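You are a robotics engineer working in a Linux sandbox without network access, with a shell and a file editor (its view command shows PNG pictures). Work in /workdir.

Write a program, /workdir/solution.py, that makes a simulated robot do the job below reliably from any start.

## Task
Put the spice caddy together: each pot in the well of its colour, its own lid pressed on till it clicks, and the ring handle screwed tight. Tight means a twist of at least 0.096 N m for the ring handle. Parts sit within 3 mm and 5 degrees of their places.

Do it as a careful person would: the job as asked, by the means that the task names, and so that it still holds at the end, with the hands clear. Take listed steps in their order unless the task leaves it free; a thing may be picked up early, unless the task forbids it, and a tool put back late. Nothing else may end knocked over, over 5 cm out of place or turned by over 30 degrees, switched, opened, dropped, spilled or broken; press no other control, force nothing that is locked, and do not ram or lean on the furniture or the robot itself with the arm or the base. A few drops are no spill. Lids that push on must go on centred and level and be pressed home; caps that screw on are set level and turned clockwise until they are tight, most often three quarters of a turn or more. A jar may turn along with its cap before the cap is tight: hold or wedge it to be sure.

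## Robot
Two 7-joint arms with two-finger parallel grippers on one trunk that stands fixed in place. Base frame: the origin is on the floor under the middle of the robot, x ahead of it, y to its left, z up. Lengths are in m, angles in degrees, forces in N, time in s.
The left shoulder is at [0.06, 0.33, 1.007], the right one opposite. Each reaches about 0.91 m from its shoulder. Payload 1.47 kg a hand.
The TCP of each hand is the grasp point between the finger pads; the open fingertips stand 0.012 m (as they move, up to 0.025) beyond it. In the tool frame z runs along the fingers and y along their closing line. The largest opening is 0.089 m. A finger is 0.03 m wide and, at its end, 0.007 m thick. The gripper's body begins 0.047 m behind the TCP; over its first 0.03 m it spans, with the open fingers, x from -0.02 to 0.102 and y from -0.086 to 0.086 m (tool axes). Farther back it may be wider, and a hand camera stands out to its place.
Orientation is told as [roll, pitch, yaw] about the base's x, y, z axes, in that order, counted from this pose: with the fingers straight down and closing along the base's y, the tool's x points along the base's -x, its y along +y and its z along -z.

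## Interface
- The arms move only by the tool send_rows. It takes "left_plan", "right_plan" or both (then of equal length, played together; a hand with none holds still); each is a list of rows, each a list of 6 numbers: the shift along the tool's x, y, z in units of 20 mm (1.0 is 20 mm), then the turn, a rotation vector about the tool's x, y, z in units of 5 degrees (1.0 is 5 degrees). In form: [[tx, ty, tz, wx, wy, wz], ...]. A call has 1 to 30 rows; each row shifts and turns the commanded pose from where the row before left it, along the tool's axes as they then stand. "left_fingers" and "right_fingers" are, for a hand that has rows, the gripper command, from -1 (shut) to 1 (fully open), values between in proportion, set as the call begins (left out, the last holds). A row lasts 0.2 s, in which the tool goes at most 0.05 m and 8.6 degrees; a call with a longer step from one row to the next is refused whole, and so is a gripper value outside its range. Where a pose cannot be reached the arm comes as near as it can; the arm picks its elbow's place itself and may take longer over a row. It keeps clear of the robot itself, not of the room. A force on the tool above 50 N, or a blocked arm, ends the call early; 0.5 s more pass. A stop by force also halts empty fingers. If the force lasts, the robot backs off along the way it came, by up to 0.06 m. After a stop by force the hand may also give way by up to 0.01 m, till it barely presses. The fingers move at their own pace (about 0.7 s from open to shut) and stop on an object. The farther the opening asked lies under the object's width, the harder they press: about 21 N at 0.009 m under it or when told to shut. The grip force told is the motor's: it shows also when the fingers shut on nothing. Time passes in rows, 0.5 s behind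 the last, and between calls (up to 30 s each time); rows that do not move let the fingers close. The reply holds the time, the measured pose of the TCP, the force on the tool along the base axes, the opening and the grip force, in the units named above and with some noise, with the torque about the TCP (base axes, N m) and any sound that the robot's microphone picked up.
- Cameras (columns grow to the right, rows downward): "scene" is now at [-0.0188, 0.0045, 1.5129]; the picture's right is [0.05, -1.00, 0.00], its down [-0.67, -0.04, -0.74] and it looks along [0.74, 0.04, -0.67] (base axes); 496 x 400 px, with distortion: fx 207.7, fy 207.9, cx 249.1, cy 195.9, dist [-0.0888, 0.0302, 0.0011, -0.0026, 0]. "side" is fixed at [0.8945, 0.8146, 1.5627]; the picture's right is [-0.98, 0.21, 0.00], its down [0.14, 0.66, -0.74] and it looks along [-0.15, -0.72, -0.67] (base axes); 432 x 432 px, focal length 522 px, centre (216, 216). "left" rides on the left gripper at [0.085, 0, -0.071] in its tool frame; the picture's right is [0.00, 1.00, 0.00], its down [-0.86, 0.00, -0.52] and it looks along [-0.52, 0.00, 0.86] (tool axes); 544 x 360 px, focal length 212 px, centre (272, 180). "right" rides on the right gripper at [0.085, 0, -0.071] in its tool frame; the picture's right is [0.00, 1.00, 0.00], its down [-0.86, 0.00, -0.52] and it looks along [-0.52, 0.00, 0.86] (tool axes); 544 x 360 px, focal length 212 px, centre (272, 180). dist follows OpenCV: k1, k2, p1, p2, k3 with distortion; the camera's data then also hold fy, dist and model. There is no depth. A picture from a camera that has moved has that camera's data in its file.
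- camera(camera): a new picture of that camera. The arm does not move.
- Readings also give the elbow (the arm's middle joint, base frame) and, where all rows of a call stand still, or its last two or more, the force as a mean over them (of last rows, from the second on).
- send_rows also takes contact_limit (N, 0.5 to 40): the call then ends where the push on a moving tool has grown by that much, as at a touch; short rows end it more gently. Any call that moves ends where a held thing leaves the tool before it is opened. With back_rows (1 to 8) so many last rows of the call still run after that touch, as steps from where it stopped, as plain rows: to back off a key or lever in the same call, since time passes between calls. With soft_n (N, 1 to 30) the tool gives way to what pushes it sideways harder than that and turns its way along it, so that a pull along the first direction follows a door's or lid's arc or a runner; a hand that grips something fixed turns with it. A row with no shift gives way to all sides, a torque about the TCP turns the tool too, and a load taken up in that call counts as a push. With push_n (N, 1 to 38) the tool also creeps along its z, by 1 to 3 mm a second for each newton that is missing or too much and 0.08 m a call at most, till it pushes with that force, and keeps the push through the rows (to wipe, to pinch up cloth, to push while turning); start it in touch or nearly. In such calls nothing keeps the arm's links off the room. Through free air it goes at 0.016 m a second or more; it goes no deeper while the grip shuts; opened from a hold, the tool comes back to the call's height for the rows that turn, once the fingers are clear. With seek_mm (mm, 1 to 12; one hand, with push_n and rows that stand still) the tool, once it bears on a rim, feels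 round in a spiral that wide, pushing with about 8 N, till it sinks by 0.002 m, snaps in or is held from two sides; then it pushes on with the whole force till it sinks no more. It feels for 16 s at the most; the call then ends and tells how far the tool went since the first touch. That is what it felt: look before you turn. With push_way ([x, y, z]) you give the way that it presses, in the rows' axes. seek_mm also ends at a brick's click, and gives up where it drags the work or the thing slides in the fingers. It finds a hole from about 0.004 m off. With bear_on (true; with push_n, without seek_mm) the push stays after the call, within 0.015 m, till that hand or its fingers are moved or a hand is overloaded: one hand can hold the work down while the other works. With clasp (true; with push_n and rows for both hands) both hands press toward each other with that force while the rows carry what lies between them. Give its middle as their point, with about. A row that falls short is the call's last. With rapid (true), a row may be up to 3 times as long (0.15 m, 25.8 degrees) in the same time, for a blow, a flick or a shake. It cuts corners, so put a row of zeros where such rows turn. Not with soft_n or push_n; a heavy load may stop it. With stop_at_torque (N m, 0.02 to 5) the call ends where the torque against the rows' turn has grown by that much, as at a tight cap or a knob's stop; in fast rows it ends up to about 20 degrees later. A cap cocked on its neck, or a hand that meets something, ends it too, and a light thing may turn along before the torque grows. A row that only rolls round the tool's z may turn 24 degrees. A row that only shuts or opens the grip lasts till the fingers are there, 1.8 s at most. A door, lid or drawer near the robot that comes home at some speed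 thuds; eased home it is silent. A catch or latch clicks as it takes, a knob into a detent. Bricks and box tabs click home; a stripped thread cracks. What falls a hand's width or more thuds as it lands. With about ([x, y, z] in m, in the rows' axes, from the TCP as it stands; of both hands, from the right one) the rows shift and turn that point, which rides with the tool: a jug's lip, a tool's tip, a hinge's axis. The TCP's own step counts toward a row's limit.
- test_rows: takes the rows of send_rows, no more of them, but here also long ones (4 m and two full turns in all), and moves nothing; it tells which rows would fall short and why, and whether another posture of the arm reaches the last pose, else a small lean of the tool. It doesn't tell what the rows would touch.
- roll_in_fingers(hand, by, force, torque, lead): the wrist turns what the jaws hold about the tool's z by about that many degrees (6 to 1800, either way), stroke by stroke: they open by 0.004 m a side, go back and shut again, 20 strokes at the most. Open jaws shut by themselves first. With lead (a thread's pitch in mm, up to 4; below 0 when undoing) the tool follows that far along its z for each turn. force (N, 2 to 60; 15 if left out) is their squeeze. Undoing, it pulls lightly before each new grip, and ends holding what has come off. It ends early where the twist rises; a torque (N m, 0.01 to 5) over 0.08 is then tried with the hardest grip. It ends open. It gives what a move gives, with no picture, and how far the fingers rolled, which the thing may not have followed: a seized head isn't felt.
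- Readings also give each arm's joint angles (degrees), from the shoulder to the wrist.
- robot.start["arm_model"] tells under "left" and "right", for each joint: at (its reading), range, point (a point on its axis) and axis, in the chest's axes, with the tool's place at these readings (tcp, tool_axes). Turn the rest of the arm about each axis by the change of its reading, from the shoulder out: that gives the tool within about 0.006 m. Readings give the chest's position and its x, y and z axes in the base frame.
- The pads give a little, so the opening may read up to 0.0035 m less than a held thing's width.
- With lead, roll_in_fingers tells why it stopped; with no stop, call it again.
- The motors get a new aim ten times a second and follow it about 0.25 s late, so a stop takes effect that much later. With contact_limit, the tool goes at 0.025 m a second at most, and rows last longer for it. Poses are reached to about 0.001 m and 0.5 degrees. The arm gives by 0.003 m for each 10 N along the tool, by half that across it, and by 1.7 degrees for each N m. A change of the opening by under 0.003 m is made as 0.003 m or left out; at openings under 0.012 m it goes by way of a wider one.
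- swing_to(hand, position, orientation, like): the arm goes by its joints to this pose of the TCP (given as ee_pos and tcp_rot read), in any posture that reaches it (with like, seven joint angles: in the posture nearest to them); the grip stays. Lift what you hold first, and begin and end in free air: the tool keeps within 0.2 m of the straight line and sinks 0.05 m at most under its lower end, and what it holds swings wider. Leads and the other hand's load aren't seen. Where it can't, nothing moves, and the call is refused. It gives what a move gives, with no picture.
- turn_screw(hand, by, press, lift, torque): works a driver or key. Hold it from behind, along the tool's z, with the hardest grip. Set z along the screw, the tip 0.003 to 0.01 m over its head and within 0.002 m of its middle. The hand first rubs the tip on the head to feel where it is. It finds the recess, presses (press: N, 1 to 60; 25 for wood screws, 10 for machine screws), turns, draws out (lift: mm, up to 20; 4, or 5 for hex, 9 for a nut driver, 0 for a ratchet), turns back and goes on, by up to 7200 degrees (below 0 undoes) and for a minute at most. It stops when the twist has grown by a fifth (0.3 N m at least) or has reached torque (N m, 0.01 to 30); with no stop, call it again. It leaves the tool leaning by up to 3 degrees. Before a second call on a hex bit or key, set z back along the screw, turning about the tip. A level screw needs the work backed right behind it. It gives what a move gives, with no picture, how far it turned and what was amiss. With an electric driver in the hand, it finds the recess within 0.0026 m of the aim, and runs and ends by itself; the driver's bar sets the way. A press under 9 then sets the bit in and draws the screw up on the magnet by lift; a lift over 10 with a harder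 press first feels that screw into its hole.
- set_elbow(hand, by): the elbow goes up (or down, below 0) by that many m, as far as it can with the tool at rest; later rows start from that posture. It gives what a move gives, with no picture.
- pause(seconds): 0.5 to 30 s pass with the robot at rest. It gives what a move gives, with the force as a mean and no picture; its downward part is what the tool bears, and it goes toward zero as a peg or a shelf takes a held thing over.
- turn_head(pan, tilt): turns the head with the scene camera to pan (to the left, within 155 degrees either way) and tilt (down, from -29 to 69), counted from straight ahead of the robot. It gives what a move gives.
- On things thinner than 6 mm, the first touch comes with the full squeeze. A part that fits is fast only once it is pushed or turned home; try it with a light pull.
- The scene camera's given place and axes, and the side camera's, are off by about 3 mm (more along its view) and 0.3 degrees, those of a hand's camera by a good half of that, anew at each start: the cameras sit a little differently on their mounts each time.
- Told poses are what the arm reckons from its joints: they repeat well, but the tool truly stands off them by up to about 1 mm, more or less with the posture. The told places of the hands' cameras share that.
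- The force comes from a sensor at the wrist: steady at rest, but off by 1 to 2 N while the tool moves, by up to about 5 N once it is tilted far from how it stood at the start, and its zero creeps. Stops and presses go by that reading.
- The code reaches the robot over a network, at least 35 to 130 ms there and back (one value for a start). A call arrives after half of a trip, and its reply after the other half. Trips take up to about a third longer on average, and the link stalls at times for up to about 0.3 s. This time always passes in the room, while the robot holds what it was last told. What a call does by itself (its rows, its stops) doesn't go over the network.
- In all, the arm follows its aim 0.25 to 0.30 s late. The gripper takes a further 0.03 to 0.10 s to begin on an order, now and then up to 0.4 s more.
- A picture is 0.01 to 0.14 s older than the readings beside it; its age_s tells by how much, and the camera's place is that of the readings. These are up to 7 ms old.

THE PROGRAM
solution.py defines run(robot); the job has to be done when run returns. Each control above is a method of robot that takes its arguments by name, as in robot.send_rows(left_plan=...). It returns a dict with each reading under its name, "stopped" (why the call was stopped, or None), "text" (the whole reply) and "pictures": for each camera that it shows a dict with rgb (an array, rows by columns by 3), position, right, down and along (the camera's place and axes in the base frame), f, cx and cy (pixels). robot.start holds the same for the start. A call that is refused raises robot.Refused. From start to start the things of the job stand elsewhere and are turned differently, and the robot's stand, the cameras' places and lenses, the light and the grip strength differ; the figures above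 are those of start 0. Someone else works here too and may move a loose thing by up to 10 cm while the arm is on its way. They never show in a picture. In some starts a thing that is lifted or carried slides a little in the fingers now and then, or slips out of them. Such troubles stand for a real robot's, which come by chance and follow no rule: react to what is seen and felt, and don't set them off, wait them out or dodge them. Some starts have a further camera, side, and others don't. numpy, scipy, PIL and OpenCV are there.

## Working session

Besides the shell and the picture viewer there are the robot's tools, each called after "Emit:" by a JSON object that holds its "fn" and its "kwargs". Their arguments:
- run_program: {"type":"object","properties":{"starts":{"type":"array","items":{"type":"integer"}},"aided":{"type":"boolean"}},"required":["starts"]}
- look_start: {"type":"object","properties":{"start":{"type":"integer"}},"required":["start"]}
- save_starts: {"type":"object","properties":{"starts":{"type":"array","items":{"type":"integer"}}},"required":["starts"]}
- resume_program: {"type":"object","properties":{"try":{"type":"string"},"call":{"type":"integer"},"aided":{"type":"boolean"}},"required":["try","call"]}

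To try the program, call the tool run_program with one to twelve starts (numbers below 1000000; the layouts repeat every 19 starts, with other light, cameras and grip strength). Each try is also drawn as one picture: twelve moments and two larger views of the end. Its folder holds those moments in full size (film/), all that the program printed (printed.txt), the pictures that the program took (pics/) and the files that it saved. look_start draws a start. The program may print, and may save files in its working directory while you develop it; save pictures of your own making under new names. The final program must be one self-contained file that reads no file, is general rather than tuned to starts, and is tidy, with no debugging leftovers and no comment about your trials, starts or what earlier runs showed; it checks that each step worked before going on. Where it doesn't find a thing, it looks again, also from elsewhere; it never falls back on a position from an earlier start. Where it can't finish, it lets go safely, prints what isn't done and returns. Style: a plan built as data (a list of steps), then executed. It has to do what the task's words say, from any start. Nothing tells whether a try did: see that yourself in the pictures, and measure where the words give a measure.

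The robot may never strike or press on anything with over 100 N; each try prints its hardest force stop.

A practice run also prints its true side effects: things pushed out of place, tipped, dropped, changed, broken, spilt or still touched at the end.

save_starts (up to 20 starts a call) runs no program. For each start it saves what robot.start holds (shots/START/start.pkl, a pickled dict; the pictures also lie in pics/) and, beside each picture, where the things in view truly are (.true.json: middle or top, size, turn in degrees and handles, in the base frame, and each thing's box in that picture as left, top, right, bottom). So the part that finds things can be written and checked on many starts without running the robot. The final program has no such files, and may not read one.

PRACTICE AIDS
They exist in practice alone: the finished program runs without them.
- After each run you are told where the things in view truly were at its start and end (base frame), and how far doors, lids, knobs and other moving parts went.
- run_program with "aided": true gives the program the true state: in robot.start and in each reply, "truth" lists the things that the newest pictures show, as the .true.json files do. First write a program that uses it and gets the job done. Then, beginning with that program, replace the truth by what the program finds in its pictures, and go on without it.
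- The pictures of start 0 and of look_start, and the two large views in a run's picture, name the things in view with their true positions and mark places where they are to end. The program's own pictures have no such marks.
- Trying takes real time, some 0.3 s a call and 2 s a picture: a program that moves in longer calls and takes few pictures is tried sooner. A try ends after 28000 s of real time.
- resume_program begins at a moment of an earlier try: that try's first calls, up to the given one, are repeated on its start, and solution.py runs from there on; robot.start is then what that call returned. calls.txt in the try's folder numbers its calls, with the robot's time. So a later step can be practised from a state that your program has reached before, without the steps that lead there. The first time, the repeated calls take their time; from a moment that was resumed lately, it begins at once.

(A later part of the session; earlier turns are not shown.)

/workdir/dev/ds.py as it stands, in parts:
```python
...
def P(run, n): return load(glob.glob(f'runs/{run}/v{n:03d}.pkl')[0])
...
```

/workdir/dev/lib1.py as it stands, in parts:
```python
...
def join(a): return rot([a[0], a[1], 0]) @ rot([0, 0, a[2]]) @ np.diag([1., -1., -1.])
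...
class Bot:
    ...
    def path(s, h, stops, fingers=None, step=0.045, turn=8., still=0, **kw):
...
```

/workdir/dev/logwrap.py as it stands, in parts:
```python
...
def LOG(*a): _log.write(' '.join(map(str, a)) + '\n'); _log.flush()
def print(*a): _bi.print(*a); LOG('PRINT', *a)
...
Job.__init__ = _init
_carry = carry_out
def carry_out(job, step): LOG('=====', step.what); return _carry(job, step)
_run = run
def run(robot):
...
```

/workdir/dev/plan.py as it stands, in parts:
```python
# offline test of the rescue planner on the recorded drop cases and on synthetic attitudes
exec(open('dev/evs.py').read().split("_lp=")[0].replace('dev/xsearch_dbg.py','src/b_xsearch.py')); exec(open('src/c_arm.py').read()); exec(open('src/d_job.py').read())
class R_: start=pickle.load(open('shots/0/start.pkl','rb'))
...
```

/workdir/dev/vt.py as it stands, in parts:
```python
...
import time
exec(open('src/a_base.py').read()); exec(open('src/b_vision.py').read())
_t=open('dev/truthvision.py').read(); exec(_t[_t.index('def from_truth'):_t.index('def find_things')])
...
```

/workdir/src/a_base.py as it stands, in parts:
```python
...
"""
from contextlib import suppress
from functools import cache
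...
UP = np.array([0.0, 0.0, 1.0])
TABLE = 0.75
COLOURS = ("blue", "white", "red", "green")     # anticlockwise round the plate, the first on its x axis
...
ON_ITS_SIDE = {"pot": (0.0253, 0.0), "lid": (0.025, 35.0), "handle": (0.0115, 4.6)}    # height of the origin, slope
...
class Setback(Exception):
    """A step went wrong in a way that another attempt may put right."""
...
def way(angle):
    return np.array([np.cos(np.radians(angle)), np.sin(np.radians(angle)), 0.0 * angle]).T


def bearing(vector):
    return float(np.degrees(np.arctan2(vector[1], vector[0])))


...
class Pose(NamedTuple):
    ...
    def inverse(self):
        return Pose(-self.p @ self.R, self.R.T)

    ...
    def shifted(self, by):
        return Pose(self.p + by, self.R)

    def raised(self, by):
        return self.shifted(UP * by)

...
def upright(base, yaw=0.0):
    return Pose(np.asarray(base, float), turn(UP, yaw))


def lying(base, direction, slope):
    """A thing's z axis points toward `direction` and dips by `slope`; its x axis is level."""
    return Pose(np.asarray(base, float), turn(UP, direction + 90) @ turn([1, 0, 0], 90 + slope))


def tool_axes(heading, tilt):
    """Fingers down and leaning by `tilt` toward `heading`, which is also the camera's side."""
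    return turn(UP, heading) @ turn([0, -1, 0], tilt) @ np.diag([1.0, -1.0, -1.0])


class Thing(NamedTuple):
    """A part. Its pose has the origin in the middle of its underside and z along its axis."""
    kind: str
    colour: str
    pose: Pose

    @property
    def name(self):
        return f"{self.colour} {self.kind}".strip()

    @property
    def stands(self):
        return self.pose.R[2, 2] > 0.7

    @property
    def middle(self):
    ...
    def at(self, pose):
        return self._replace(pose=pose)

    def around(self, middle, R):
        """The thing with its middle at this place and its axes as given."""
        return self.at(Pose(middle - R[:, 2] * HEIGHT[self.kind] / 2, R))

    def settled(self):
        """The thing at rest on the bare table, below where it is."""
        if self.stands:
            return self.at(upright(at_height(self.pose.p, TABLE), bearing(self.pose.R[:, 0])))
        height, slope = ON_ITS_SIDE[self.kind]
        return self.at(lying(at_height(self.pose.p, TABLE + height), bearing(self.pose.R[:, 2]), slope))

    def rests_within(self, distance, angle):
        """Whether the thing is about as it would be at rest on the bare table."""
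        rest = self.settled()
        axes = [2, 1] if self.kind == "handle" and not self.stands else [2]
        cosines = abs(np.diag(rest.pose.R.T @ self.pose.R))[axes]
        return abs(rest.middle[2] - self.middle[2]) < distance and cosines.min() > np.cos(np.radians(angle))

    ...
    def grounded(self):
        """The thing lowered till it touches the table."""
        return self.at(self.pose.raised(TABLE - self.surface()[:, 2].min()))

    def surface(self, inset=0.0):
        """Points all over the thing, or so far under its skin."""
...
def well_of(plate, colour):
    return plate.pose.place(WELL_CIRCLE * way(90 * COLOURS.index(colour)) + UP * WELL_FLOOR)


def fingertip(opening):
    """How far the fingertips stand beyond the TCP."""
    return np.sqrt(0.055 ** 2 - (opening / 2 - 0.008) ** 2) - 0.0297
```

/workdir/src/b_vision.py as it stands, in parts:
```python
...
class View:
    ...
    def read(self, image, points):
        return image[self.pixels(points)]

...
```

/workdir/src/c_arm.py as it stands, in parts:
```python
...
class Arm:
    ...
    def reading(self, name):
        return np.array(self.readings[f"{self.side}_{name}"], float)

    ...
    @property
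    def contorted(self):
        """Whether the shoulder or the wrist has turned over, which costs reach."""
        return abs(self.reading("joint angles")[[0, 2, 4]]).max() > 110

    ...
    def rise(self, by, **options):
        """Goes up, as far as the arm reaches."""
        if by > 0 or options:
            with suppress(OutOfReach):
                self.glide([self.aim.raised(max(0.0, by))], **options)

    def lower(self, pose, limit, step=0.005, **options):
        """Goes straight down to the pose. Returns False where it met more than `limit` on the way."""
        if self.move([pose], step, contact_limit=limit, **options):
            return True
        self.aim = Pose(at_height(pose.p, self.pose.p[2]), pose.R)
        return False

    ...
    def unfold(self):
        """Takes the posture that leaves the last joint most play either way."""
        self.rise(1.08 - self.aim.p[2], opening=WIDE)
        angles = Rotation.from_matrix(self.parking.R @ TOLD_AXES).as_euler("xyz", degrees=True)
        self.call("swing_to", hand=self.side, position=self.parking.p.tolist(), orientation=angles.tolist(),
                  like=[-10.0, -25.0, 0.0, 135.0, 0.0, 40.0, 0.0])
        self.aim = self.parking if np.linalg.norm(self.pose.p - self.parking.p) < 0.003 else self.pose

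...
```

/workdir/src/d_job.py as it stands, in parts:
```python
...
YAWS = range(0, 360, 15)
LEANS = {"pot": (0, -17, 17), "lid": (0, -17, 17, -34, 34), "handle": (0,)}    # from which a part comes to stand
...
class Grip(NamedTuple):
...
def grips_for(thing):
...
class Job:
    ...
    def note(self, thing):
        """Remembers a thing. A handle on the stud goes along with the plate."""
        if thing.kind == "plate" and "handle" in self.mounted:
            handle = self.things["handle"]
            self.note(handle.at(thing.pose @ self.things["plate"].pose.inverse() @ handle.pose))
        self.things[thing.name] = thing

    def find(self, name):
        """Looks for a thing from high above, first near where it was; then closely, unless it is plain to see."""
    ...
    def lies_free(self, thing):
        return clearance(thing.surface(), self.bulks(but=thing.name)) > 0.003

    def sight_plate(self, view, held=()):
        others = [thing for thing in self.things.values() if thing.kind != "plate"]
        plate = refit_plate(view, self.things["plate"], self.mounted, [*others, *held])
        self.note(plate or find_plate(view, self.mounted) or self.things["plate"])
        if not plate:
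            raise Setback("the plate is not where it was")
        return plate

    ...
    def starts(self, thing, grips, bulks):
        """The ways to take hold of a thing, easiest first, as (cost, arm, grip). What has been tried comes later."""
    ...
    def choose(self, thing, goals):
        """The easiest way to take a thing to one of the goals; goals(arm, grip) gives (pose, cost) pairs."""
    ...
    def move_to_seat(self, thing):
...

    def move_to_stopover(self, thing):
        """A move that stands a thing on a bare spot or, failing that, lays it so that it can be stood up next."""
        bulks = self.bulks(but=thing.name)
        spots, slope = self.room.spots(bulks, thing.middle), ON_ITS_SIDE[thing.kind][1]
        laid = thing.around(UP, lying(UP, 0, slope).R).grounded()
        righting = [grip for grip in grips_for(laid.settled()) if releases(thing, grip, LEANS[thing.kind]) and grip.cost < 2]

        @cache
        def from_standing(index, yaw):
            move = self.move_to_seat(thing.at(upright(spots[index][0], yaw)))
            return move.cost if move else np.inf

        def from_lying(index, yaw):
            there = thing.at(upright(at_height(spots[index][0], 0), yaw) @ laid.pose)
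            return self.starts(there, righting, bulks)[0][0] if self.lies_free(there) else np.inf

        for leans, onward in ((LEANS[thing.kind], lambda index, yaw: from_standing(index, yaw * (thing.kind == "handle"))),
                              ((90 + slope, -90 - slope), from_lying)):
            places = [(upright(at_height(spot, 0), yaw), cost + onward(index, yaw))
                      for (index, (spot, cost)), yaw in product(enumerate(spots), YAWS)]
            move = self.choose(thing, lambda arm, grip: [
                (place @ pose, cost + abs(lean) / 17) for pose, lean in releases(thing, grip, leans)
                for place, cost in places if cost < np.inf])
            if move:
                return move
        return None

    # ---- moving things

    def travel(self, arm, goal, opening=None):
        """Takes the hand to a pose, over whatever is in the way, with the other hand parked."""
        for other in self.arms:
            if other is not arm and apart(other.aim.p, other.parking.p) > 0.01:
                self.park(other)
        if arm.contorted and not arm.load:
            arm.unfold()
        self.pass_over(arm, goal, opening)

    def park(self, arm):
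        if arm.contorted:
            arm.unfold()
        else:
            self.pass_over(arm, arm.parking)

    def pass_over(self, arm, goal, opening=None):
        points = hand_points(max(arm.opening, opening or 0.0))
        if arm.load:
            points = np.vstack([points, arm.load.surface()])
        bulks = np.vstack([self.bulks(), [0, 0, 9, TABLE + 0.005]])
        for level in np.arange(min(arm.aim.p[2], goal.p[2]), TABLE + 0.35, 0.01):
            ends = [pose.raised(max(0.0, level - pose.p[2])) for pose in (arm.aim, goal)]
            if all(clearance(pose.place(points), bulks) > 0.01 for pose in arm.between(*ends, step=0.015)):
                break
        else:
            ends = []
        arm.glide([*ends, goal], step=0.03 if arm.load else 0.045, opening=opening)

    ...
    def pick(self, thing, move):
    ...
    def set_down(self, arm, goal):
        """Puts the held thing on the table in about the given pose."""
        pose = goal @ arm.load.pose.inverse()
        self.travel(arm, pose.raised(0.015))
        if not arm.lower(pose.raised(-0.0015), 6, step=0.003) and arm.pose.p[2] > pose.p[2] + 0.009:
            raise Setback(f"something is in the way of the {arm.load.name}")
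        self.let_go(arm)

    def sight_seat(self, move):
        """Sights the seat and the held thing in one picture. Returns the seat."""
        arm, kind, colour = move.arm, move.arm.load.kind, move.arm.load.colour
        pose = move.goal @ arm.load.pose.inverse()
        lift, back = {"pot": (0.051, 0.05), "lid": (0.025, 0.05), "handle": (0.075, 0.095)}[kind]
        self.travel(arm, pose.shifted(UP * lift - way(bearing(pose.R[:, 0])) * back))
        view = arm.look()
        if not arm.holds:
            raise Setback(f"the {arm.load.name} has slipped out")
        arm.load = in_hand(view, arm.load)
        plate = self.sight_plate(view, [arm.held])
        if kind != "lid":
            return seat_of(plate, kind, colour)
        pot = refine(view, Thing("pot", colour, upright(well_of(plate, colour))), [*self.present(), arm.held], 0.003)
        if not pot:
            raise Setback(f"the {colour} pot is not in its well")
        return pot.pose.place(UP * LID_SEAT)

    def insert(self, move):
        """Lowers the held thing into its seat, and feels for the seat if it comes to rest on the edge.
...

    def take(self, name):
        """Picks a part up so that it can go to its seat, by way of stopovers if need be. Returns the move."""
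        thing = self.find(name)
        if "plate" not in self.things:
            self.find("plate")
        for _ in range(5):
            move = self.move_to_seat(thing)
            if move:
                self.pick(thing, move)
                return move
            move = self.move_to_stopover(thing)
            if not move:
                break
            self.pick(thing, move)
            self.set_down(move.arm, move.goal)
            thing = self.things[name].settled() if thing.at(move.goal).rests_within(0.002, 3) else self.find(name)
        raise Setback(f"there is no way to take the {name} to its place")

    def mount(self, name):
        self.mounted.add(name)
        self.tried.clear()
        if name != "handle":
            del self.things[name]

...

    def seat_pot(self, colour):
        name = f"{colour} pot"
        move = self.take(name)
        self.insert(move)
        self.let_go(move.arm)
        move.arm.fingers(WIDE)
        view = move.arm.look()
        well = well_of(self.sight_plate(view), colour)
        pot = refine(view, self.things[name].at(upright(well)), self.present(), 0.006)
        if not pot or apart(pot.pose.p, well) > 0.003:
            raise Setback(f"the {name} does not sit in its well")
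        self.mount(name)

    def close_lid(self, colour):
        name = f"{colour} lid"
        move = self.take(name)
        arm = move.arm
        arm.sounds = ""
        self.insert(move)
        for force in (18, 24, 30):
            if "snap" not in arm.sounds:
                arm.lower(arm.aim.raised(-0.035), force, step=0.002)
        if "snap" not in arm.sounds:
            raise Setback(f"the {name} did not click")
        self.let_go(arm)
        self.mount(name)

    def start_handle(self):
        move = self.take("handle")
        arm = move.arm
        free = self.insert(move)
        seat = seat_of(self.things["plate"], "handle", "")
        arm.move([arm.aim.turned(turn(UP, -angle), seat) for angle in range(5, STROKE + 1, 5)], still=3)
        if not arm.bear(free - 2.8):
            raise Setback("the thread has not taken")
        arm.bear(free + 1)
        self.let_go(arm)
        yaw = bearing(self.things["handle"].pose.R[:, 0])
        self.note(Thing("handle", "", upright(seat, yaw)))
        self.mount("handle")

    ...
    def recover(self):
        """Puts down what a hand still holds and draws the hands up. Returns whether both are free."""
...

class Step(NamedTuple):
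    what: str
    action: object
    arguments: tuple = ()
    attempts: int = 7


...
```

View /workdir/runs/023_start12/film.png

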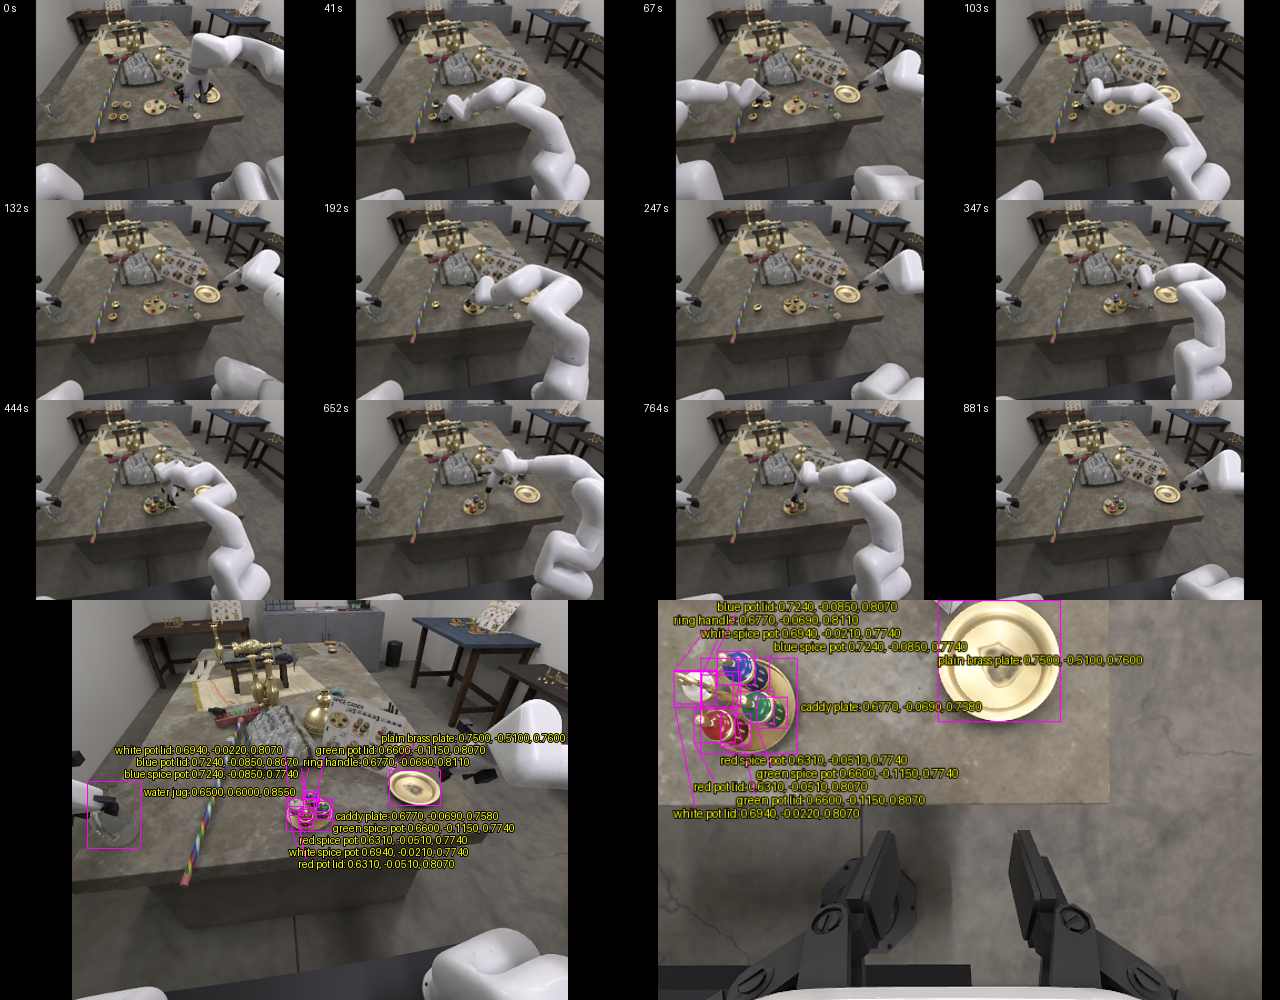

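```bash
cd /workdir && cat > dev/ed.py <<'E'
def sub(s, old, new):
    assert s.count(old) == 1, (s.count(old), old)
    return s.replace(old, new)
def between(s, a, b, new):
    i = s.index(a); j = s.index(b, i) if b else len(s)
    return s[:i] + new + s[j:]
E
python3 - <<'E'
exec(open('dev/ed.py').read())
s = open('src/c_arm.py').read()
s = between(s, "    def contorted(self):", "    @property\n    def held", '''    def contortion(self):
        """How far the shoulder or the wrist has rolled round. Beyond a right angle it costs reach."""
        return abs(self.reading("joint angles")[[0, 2, 4]]).max()

''')
open('src/c_arm.py', 'w').write(s)

s = open('src/d_job.py').read()
s = sub(s, "if arm.contorted and not arm.load:", "if arm.contortion > 110 and not arm.load:")
s = between(s, "        if arm.contorted:\n", "    def pass_over", '''        if arm.contortion < 110:
            self.pass_over(arm, arm.parking)
        if arm.contortion > 35:
            arm.unfold()

''')
s = between(s, "    def move_to_stopover(", "    # ---- moving things", '''    def move_to_spot(self, thing, spots, leans, onward):
        """The easiest move to one of the spots, counting onward(x, y, yaw), the cost of going on from there."""
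        places = [(upright([x, y, 0], yaw), cost + onward(x, y, yaw)) for ((x, y, _), cost), yaw in product(spots, YAWS)]
        places = [(place, cost) for place, cost in places if cost < np.inf]
        return self.choose(thing, lambda arm, grip: [(place @ pose, cost + abs(lean) / 17)
                                                     for pose, lean in releases(thing, grip, leans) for place, cost in places])

    def move_to_stopover(self, thing):
        """A move that stands a thing on a bare spot or, where that is hard, lays it so that it can be stood up next."""
        bulks = self.bulks(but=thing.name)
        spots, slope = self.room.spots(bulks, thing.middle), ON_ITS_SIDE[thing.kind][1]
        laid = thing.around(UP, lying(UP, 0, slope).R).grounded()
        righting = [grip for grip in grips_for(laid.settled()) if grip.cost < 2 and releases(thing, grip, LEANS[thing.kind])]

        @cache
        def from_standing(x, y, yaw):
            if yaw and thing.kind != "handle":
                return from_standing(x, y, 0)
            move = self.move_to_seat(thing.at(upright([x, y, TABLE], yaw)))
            return move.cost if move else np.inf

        def from_lying(x, y, yaw):
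            there = thing.at(upright([x, y, 0], yaw) @ laid.pose)
            return 1 + self.starts(there, righting, bulks)[0][0] if self.lies_free(there) else np.inf

        moves = [self.move_to_spot(thing, spots, LEANS[thing.kind], from_standing)]
        if not moves[0] or moves[0].cost > 11 and not thing.stands:
            moves.append(self.move_to_spot(thing, spots, (90 + slope, -90 - slope), from_lying))
        return min(filter(None, moves), key=lambda move: move.cost, default=None)

''')
s = between(s, "    def take(self, name):", "    def mount(", '''    def rake_out(self, thing):
        """Drags a part that no grip can get at away from the plate, with the shut fingertips on top of it."""
        out, points = way(bearing(thing.middle - self.things["plate"].middle)), thing.surface()
        top = thing.pose.inverse().place(points[np.argmax(points @ (UP + out / 2))])
        attitudes = [thing.pose.R.T @ tool_axes(heading, tilt) for heading, tilt in product(YAWS, (0, 15, 30))]
        touches = [Grip(Pose(top - R[:, 2] * fingertip(0), R), 0.0, 0.0, 0.0) for R in attitudes]
        cost, arm, touch = self.starts(thing, touches, self.bulks(but=thing.name))[0]
        if cost == np.inf:
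            raise Setback(f"there is no way to get at the {thing.name}")
        pose = thing.pose @ touch.pose
        self.tried.append((thing.middle, pose))
        self.travel(arm, pose.raised(0.02), 0.0)
        arm.lower(pose.raised(-0.004), 3, step=0.003)
        arm.move([arm.aim.shifted(out * 0.05)], step=0.005, push_n=3, push_way=(-arm.aim.R[2]).tolist())
        arm.aim = arm.pose
        arm.rise(0.08)

    def take(self, name):
        """Picks a part up so that it can go to its seat, by way of stopovers if need be. Returns the move."""
        if "plate" not in self.things:
            self.find("plate")
        thing = self.find(name)
        for _ in range(5):
            move = self.move_to_seat(thing)
            if move:
                self.pick(thing, move)
                return move
            move = self.move_to_stopover(thing)
            if move:
                self.pick(thing, move)
                self.set_down(move.arm, move.goal)
            else:
                self.rake_out(thing)
            at_rest = move and thing.at(move.goal).rests_within(0.002, 3)
            thing = self.things[name].settled() if at_rest else self.find(name)
        raise Setback(f"there is no way to take the {name} to its place")

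''')
s = sub(s, '''        if not pot:
            raise Setback(f"the {colour} pot is not in its well")''', '''        if not pot:
            self.mounted.remove(f"{colour} pot")
            raise Setback(f"the {colour} pot is not in its well")''')
s = sub(s, '''    def seat_pot(self, colour):
        name = f"{colour} pot"
''', '''    def seat_pot(self, name):
''')
s = sub(s, "well = well_of(self.sight_plate(view), colour)", "well = well_of(self.sight_plate(view), self.things[name].colour)")
s = sub(s, '''    def close_lid(self, colour):
        name = f"{colour} lid"
''', '''    def close_lid(self, name):
''')
s = sub(s, '''    def start_handle(self):
        move = self.take("handle")''', '''    def start_handle(self, name):
        move = self.take(name)''')
s = sub(s, '''        yaw = bearing(self.things["handle"].pose.R[:, 0])
        self.note(Thing("handle", "", upright(seat, yaw)))
        self.mount("handle")''', '''        self.note(self.things[name].at(upright(seat, bearing(self.things[name].pose.R[:, 0]))))
        self.mount(name)''')
s = between(s, "class Step(NamedTuple)", None, '''# ---------------------------------------------------------------- the plan

ATTEMPTS = 7


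class Step(NamedTuple):
    what: str
    action: object
    parts: tuple = ()                           # what the step mounts


PLAN = [
    Step("get ready and look over the table", Job.get_ready),
    *(Step(f"put the {colour} pot in its well", Job.seat_pot, (f"{colour} pot",)) for colour in COLOURS),
    *(Step(f"press the {colour} lid on", Job.close_lid, (f"{colour} lid",)) for colour in COLOURS),
    Step("set the ring handle on the stud", Job.start_handle, ("handle",)),
    Step("screw the ring handle tight", Job.screw_handle),
    Step("draw the hands back", Job.stand_clear),
]


def carry_out(job, steps):
    """Does the steps in their order, going back to any whose part has come off again. Returns those left undone."""
    left, setbacks = list(steps), Counter()
    while left and setbacks[left[0]] < ATTEMPTS:
        step = left[0]
        try:
            step.action(job, *step.parts)
            left.remove(step)
        except Setback as setback:
            print(f"{step.what}: {setback}")
            setbacks[step] += 1
            if not job.recover():
                break
            left = [each for each in steps if each in left or not job.mounted.issuperset(each.parts)]
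    return left


def run(robot):
    job = Job(robot)
    left = carry_out(job, PLAN[:-1]) + carry_out(job, PLAN[-1:])
    print("Not done: " + "; ".join(step.what for step in left) if left else "The spice caddy is together.")
''')
open('src/d_job.py', 'w').write(s)
s = open('src/a_base.py').read()
s = sub(s, "from contextlib import", "from collections import Counter\nfrom contextlib import")
open('src/a_base.py', 'w').write(s)
s = open('dev/logwrap.py').read()
s = between(s, "_carry = carry_out", "_run = run", '''def _announced(step):
    def action(*a): LOG('=====', step.what); return step.action(*a)
    return step._replace(action=action)
PLAN = [_announced(step) for step in PLAN]
''')
s += '''_rake = Job.rake_out
def _logged_rake(self, t): LOG('   PICK RAKE lean', t.name); return _rake(self, t)
Job.rake_out = _logged_rake
'''
open('dev/logwrap.py', 'w').write(s)
E
grep -n 'camera' runs/019_start13/log.txt | grep -E '^[0-9]+:(17[0-9]) ' ; grep -E '^(22[0-9]) ' runs/019_start16/log.txt | cut -c1-120; python3 - <<'E'
import sys; sys.path.insert(0,'/workdir/dev')
import os; os.chdir('/workdir')
from ds import *
for r,n in (('019_start13',175),('019_start16',226)):
    d=P(r,n); print(r,d['mounted'],[(t['name'],t['tilt'],t['centre']) for t in d['truth']])
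E
```

```text
239:175 camera left look_from 
241:177 camera left look_from 
243:179 camera left look_from 
220 fingers<_dropping_move<glide l t=378.2 [684.4, 80.2, 905.8] [-0.5, 20.1, -158.8] F [0.3, 0.0, -0.3] Mz -0.02 o 0.016
221 rest<_dropping_move<glide l t=379.5 [684.3, 80.3, 905.6] [-0.5, 20.1, -158.8] F [0.1, -0.1, -0.3] Mz -0.02 o 0.0161 
222 _dropping_move<glide<travel l t=380.5 [683.8, 79.7, 936.0] [-0.5, 20.1, -158.8] F [0.6, 0.1, -0.2] Mz -0.02 o 0.0161
223 fingers<_dropping_move<glide l t=381.6 [683.7, 79.8, 935.9] [-0.5, 20.1, -158.8] F [0.4, 0.3, -0.5] Mz -0.03 o 0.0 {
224 rest<free_hand<recover l t=382.9 [683.7, 79.8, 935.9] [-0.5, 20.1, -158.8] F [0.5, 0.3, -0.4] Mz -0.03 o 0.0   
225 _dropping_move<glide<travel l t=385.6 [526.8, 81.8, 907.6] [0.0, 28.0, 179.9] F [0.3, 0.4, 0.1] Mz -0.07 o 0.0888 {'
226 camera left look_from 
227 _dropping_move<glide<travel l t=387.9 [626.9, 211.6, 908.3] [0.0, 27.9, 179.9] F [0.5, 0.4, -0.1] Mz -0.06 o 0.0888 
228 camera left look_from 
229 _dropping_move<glide<travel l t=390.6 [627.4, -48.3, 908.5] [0.0, 28.0, 180.0] F [0.1, 0.6, -0.1] Mz -0.08 o 0.0888 
019_start13 {'green pot', 'blue lid', 'red pot', 'white lid', 'white pot', 'blue pot'} [('caddy plate', 0, [0.666, 0.055, 0.758]), ('red spice pot', 0, [0.637, 0.096, 0.774]), ('green spice pot', 0, [0.626, 0.025, 0.774]), ('blue spice pot', 0, [0.696, 0.014, 0.774]), ('white spice pot', 0, [0.707, 0.085, 0.774]), ('ring handle', 95, [0.781, -0.137, 0.757]), ('red pot lid', 125, [0.554, -0.009, 0.765]), ('green pot lid', 132, [0.581, 0.061, 0.766]), ('blue pot lid', 0, [0.696, 0.014, 0.807]), ('white pot lid', 0, [0.707, 0.085, 0.807]), ('plain brass plate', 0, [0.75, -0.41, 0.76])]
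019_start16 {'white pot', 'green pot', 'red pot', 'blue pot'} [('caddy plate', 0, [0.703, 0.087, 0.758]), ('red spice pot', 0, [0.66, 0.114, 0.774]), ('green spice pot', 0, [0.676, 0.045, 0.774]), ('blue spice pot', 0, [0.746, 0.061, 0.774]), ('white spice pot', 0, [0.729, 0.13, 0.774]), ('ring handle', 90, [0.627, 0.08, 0.766]), ('red pot lid', 41, [0.684, -0.008, 0.778]), ('green pot lid', 0, [0.617, 0.004, 0.769]), ('blue pot lid', 0, [0.668, -0.062, 0.769]), ('white pot lid', 125, [0.555, 0.022, 0.765]), ('plain brass plate', 0, [0.75, -0.36, 0.76])]
```

```bash
cd /workdir && ls . src dev && wc -l src/*.py && cat dev/mk
```

```text
.:
__pycache__
dev
log.txt
pics
runs
shots
solution.py
src
start0

dev:
cache_11.pkl
cache_12.pkl
cache_13.pkl
cache_15.pkl
cache_20.pkl
cache_22.pkl
cache_27.pkl
cache_28.pkl
cache_29.pkl
cache_3.pkl
cache_30.pkl
cache_31.pkl
cache_5.pkl
cache_9.pkl
dropper.py
ds.py
e1.py
e10.py
e11.py
e12.py
e13.py
e14.py
e2.py
e3.py
e4.py
e5.py
e6.py
e7.py
e8.py
e9.py
ed.py
errs.py
ev.py
evf.py
evs.py
fcal.py
lg
lib0.py
lib1.py
logwrap.py
m.png
m0.png
m1.png
m2.png
mk
mk_aided
mont.py
mont2.py
o0
o1
plan.py
plt.py
probe.py
s00.png
s01.png
s02.png
s03.png
s04.png
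s05.png
s06.png
s07.png
s08.png
s09.png
s10.png
s11.png
s12.png
s13.png
s14.png
s15.png
s16.png
s17.png
s18.png
s19.png
s20.png
s21.png
s22.png
s23.png
s24.png
s25.png
s26.png
s27.png
s28.png
s29.png
s30.png
s31.png
s32.png
scan.py
show.py
side0.png
slides.py
slips.py
src_017
src_aided
study.py
sum
summ.py
t.py
truthvision.py
vt.py
vw.py
xsearch_dbg.py

src:
a_base.py
b_vision.py
b_xsearch.py
c_arm.py
d_job.py
  185 src/a_base.py
  423 src/b_vision.py
  101 src/b_xsearch.py
  201 src/c_arm.py
  633 src/d_job.py
 1543 total
cd /workdir; cat src/a_base.py src/b_vision.py src/b_xsearch.py src/c_arm.py src/d_job.py > solution.py
for f in "$@"; do cat dev/$f.py >> solution.py; done; python3 -m py_compile solution.py
```

```bash
cd /workdir && cat src/a_base.py src/c_arm.py
```

```text
"""Puts the spice caddy together: pots into their wells, lids pressed on, ring handle screwed tight.

Lengths are in metres, angles in degrees, forces in newtons. Everything is found with the hand cameras.
"""
from collections import Counter
from contextlib import suppress
from functools import cache
from itertools import product
from typing import NamedTuple

import cv2
import numpy as np
from scipy.spatial.transform import Rotation

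UP = np.array([0.0, 0.0, 1.0])
TABLE = 0.75
COLOURS = ("blue", "white", "red", "green")     # anticlockwise round the plate, the first on its x axis
WELL_CIRCLE = 0.05                              # from the plate's middle to a well's
WELL_FLOOR = 0.004                              # over the table
LID_SEAT = 0.0345                               # a closed lid's underside over its pot's
THREAD_START = 0.013                            # the flange over the table where the thread takes
PITCH = 0.001
RING_MIDDLE = 0.085                             # over the flange
ON_ITS_SIDE = {"pot": (0.0253, 0.0), "lid": (0.025, 35.0), "handle": (0.0115, 4.6)}    # height of the origin, slope

# Outlines as (radius, height) from the underside up. The handle's ring is not part of its outline.
OUTLINE = {kind: np.array(points) / 1000 for kind, points in {
    "plate": [(84, 0), (84, 10)],
    "pot": [(18, 0), (18, 6), (25, 9.5), (25, 37), (25.5, 37), (25.5, 40)],
    "lid": [(22, 0), (22, 5.5), (26, 5.5), (26, 7.5), (23.7, 7.5), (20, 13), (15, 16.3), (4.5, 18.5),
            (4.5, 24), (8, 25), (8, 33), (0, 38)],
    "handle": [(11.5, 0), (11.5, 3.5), (7.3, 10), (6.7, 21), (8, 30), (4.7, 60), (6.5, 64.5), (4, 68)],
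}.items()}
RING_RADIUS, RING_TUBE = 0.01575, 0.0036
HEIGHT = {"plate": 0.010, "pot": 0.040, "lid": 0.038, "handle": 0.104}


class Setback(Exception):
    """A step went wrong in a way that another attempt may put right."""


class OutOfReach(Setback):
    """An arm fell short of a pose."""


# ---------------------------------------------------------------- geometry

def way(angle):
    return np.array([np.cos(np.radians(angle)), np.sin(np.radians(angle)), 0.0 * angle]).T


def bearing(vector):
    return float(np.degrees(np.arctan2(vector[1], vector[0])))


def wrap(angle):
    return (angle + 180) % 360 - 180


def turn(axis, angle):
    return Rotation.from_rotvec(np.asarray(axis, float) * angle, degrees=True).as_matrix()


def at_height(point, z):
    return np.array([point[0], point[1], z])


def apart(a, b):
    """Level distance."""
    return np.linalg.norm((np.asarray(a) - b)[..., :2], axis=-1)


class Pose(NamedTuple):
    p: np.ndarray
    R: np.ndarray

    def __matmul__(self, other):
        return Pose(self.place(other.p), self.R @ other.R)

    def inverse(self):
        return Pose(-self.p @ self.R, self.R.T)

    def place(self, points):
        return self.p + np.asarray(points) @ self.R.T

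    def shifted(self, by):
        return Pose(self.p + by, self.R)

    def raised(self, by):
        return self.shifted(UP * by)

    def turned(self, R, about):
        return Pose(about + R @ (self.p - about), R @ self.R)


def upright(base, yaw=0.0):
    return Pose(np.asarray(base, float), turn(UP, yaw))


def lying(base, direction, slope):
    """A thing's z axis points toward `direction` and dips by `slope`; its x axis is level."""
    return Pose(np.asarray(base, float), turn(UP, direction + 90) @ turn([1, 0, 0], 90 + slope))


def tool_axes(heading, tilt):
    """Fingers down and leaning by `tilt` toward `heading`, which is also the camera's side."""
    return turn(UP, heading) @ turn([0, -1, 0], tilt) @ np.diag([1.0, -1.0, -1.0])


class Thing(NamedTuple):
    """A part. Its pose has the origin in the middle of its underside and z along its axis."""
    kind: str
    colour: str
    pose: Pose

    @property
    def name(self):
        return f"{self.colour} {self.kind}".strip()

    @property
    def stands(self):
        return self.pose.R[2, 2] > 0.7

    @property
    def middle(self):
        return self.pose.place(UP * HEIGHT[self.kind] / 2)

    def at(self, pose):
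        return self._replace(pose=pose)

    def around(self, middle, R):
        """The thing with its middle at this place and its axes as given."""
        return self.at(Pose(middle - R[:, 2] * HEIGHT[self.kind] / 2, R))

    def settled(self):
        """The thing at rest on the bare table, below where it is."""
        if self.stands:
            return self.at(upright(at_height(self.pose.p, TABLE), bearing(self.pose.R[:, 0])))
        height, slope = ON_ITS_SIDE[self.kind]
        return self.at(lying(at_height(self.pose.p, TABLE + height), bearing(self.pose.R[:, 2]), slope))

    def rests_within(self, distance, angle):
        """Whether the thing is about as it would be at rest on the bare table."""
        rest = self.settled()
        axes = [2, 1] if self.kind == "handle" and not self.stands else [2]
        cosines = abs(np.diag(rest.pose.R.T @ self.pose.R))[axes]
        return abs(rest.middle[2] - self.middle[2]) < distance and cosines.min() > np.cos(np.radians(angle))

    @property
    def rests(self):
        return self.rests_within(1e-4, 0.1)

    def grounded(self):
        """The thing lowered till it touches the table."""
        return self.at(self.pose.raised(TABLE - self.surface()[:, 2].min()))

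    def surface(self, inset=0.0):
        """Points all over the thing, or so far under its skin."""
        radii, heights = OUTLINE[self.kind].T
        z = np.linspace(inset, heights[-1] - inset, 12)
        around = way(np.arange(0, 360, 30))
        points = [max(r - inset, 0) * around + UP * h for r, h in zip(np.interp(z, heights, radii), z)]
        if self.kind == "handle":
            points.append(UP * RING_MIDDLE + (RING_RADIUS + RING_TUBE - inset) * around[:, [0, 2, 1]])
        return self.pose.place(np.vstack(points))

    def bulk(self):
        """Upright cylinders (x, y, radius, top) that together hold the thing."""
        discs = {"plate": [(0.084, 0.010), (0.012, 0.017)], "pot": [(0.0255, 0.005), (0.0255, 0.040)],
                 "lid": [(0.026, 0.013), (0.008, 0.038)],
                 "handle": [(0.0115, 0.005), (0.01, 0.03), (0.01, 0.055), (0.02, 0.085), (0.012, 0.104)]}
        radii, heights = np.array(discs[self.kind]).T
        centres = self.pose.place(np.outer(heights, UP))
        return np.c_[centres[:, :2], radii, centres[:, 2] + radii * np.hypot(*self.pose.R[:2, 2])]


def well_of(plate, colour):
    return plate.pose.place(WELL_CIRCLE * way(90 * COLOURS.index(colour)) + UP * WELL_FLOOR)


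def fingertip(opening):
    """How far the fingertips stand beyond the TCP."""
    return np.sqrt(0.055 ** 2 - (opening / 2 - 0.008) ** 2) - 0.0297


# ---------------------------------------------------------------- the arms

WIDE = 0.089
CAMERA = np.array([0.085, 0.0, -0.0706])        # in the tool frame
WRIST_BACK, WRIST_ASIDE, ARM_LENGTH = 0.2468, 0.0757, 0.649
TOLD_AXES = np.diag([-1.0, 1.0, -1.0])
STILL = [0.0] * 6
STIFFNESS = 1600                                # N/m, of the arm at the tool


@cache
def hand_points(opening):
    """Outer points of the fingers as they close, the gripper's body and the wrist, in the tool frame."""
    half, tip = opening / 2, fingertip(opening - 0.015)
    fingers = [(x, side * (half + out), tip - back) for x, side in product((-0.015, 0, 0.015), (-1, 1))
               for out, back in ((0, 0), (0.008, 0), (0.012, 0.015), (0.017, 0.03), (0.026, 0.045))]
    body = product((-0.02, 0.02, 0.06, 0.102), np.linspace(-0.086, 0.086, 7), (-0.047, -0.077))
    wrist = product((-0.05, 0.05), (-0.05, 0, 0.05), (-0.11, -0.15, -0.19))
    elbowward = product((-0.13, 0.05), (-0.06, 0, 0.06), (-0.22, -0.27))
    return np.array([*fingers, *body, *wrist, *elbowward])


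def clearance(points, bulks):
    """The least distance of points from a set of upright cylinders."""
    if not len(bulks):
        return np.inf
    aside = apart(points[:, None, :2], bulks[:, :2]) - bulks[:, 2]
    return np.maximum(aside, points[:, 2:] - bulks[:, 3]).min()


class Arm:
    """One arm. `aim` follows the commanded pose that the rows act on; `pose` is the measured one."""

    def __init__(self, robot, side, readings):
        self.robot, self.side, self.readings = robot, side, readings
        self.sign = 1 if side == "left" else -1
        self.shoulder = np.array([0.06, 0.33 * self.sign, 1.007])
        self.parking = Pose(np.array([0.47, 0.44 * self.sign, 1.07]), tool_axes(0, 31))
        self.aim = self.pose
        self.load = None                        # the thing held, with its pose in the tool frame
        self.load_width = None
        self.taken_from = None                  # the load as it stood before
        self.sounds = ""
        self.camera_shifts = []                 # how far the camera sits off its told place, by each of some pictures

    def reading(self, name):
        return np.array(self.readings[f"{self.side}_{name}"], float)

    @property
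    def pose(self):
        rotation = Rotation.from_euler("xyz", self.reading("tcp_rot"), degrees=True)
        return Pose(self.reading("ee_pos"), rotation.as_matrix() @ TOLD_AXES)

    @property
    def opening(self):
        return float(self.reading("opening"))

    @property
    def push(self):
        """The force with which the tool bears down."""
        return self.reading("wrist_force")[2]

    @property
    def camera_shift(self):
        return np.median(self.camera_shifts or [np.zeros(3)], axis=0)

    @property
    def holds(self):
        return bool(self.load) and abs(self.opening - self.load_width) < 0.004

    @property
    def contortion(self):
        """How far the shoulder or the wrist has rolled round. Beyond a right angle it costs reach."""
        return abs(self.reading("joint angles")[[0, 2, 4]]).max()

    @property
    def held(self):
        """The load, with its pose in the base frame."""
        return self.load.at(self.pose @ self.load.pose)

    def radial(self, point):
        return bearing(point - self.shoulder)

    def slack(self, pose):
        """How much farther the arm could stretch at this pose."""
        wrist = pose.place([0, 0, -WRIST_BACK]) - self.shoulder
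        along = wrist @ pose.R[:, 2]
        return ARM_LENGTH - np.hypot(along, np.sqrt(wrist @ wrist - along ** 2) - WRIST_ASIDE)

    def lean_and_heading(self, pose):
        """The tool's lean as a level rotation vector, and its heading within half a turn of radial."""
        axis = np.cross(pose.R[:, 2], UP)
        sine = np.linalg.norm(axis)
        lean = axis / max(sine, 1e-9) * np.degrees(np.arctan2(sine, -pose.R[2, 2]))
        radial = self.radial(pose.p)
        return np.r_[lean[:2], radial + wrap(bearing(turn(lean, -1) @ pose.R[:, 0]) - radial)]

    def between(self, start, end, step=0.045, angle=8.0):
        """Evenly spaced poses after `start`, up to `end`."""
        a, b = self.lean_and_heading(start), self.lean_and_heading(end)
        count = int(np.ceil(max(np.linalg.norm(end.p - start.p) / step, np.linalg.norm(b - a) / angle, 1e-3)))
        poses = []
        for share in np.arange(1, count + 1) / count:
            x, y, heading = a + (b - a) * share
            poses.append(Pose(start.p + (end.p - start.p) * share, turn([x, y, 0], 1) @ tool_axes(heading, 0)))
        return poses

    def call(self, control, **arguments):
        try:
            reply = getattr(self.robot, control)(**arguments)
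        except self.robot.Refused as refusal:
            raise Setback(f"the {self.side} arm refused: {refusal}") from refusal
        self.readings.update(reply)
        self.sounds += " ".join(line for line in reply["text"].splitlines() if line.startswith("heard"))
        return reply

    def send(self, rows, opening=None, **options):
        if opening is not None:
            options[f"{self.side}_fingers"] = float(np.clip(2 * opening / WIDE - 1, -1, 1))
        return self.call("send_rows", **{f"{self.side}_plan": rows}, **options)

    def move(self, stops, step=0.045, still=0, **options):
        """Goes through the stops. Returns False where a limit given in the options ended the move."""
        poses = [self.aim]
        for stop in stops:
            poses += self.between(poses[-1], stop, step)
        steps = [a.inverse() @ b for a, b in zip(poses, poses[1:])]
        rows = [np.r_[s.p / 0.02, Rotation.from_matrix(s.R).as_rotvec(degrees=True) / 5].tolist() for s in steps]
        rows += [STILL] * still
        for first in range(0, len(rows), 30):
            reply = self.send(rows[first:first + 30], **options)
            why = reply["stopped"]
            if why or "out of reach" in reply["text"]:
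                self.aim = self.pose
                if not why:
                    raise OutOfReach(f"the {self.side} arm does not reach that far")
                if "as much as was asked" in why or "the amount asked" in why:
                    return False
                raise Setback(f"the {self.side} arm stopped: {why}")
        self.aim = poses[-1]
        return True

    def glide(self, stops, **options):
        """A move that ends in free air, where the measured pose tells what the commanded one is."""
        for _ in range(2):
            self.move(stops, still=1, **options)
            error = self.aim.inverse() @ self.pose
            angles = Rotation.from_matrix(error.R).as_rotvec(degrees=True)
            if np.linalg.norm(error.p) < 0.0016 and np.linalg.norm(angles) < 0.9:
                self.aim = self.aim @ Pose(error.p * 0.4, turn(angles, 0.3))
                return
            self.aim, stops = self.pose, stops[-1:]

    def rise(self, by, **options):
        """Goes up, as far as the arm reaches."""
        if by > 0 or options:
            with suppress(OutOfReach):
                self.glide([self.aim.raised(max(0.0, by))], **options)

    def lower(self, pose, limit, step=0.005, **options):
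        """Goes straight down to the pose. Returns False where it met more than `limit` on the way."""
        if self.move([pose], step, contact_limit=limit, **options):
            return True
        self.aim = Pose(at_height(pose.p, self.pose.p[2]), pose.R)
        return False

    def fingers(self, opening):
        self.send([STILL], opening)

    def rest(self):
        self.send([STILL] * 3)

    def bear(self, push):
        """Edges the tool down or up till it bears down with about this force. Returns whether it came to that."""
        for _ in range(7):
            if abs(push - self.push) < 1:
                self.aim = Pose(at_height(self.aim.p, self.pose.p[2]), self.aim.R)
                return True
            self.move([self.aim.raised(np.clip((self.push - push) / STIFFNESS, -0.002, 0.003))], still=3)
        return False

    def twist(self, axis):
        """The torque on the tool about an upright axis, counted against a clockwise turn."""
        return self.reading("moment")[2] + np.cross(self.pose.p - axis, self.reading("wrist_force"))[2]

    def unfold(self):
        """Takes the posture that leaves the last joint most play either way."""
        self.rise(1.08 - self.aim.p[2], opening=WIDE)
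        angles = Rotation.from_matrix(self.parking.R @ TOLD_AXES).as_euler("xyz", degrees=True)
        self.call("swing_to", hand=self.side, position=self.parking.p.tolist(), orientation=angles.tolist(),
                  like=[-10.0, -25.0, 0.0, 135.0, 0.0, 40.0, 0.0])
        self.aim = self.parking if np.linalg.norm(self.pose.p - self.parking.p) < 0.003 else self.pose

    def look(self):
        picture = self.robot.camera(camera=self.side)["pictures"][self.side]
        if self.opening > 0.087 and len(self.camera_shifts) < 7:
            view = View(picture, self.pose, self.opening, self.camera_shift)
            self.camera_shifts.append(self.camera_shift + camera_error(view, self.opening))
        return View(picture, self.pose, self.opening, self.camera_shift)
```

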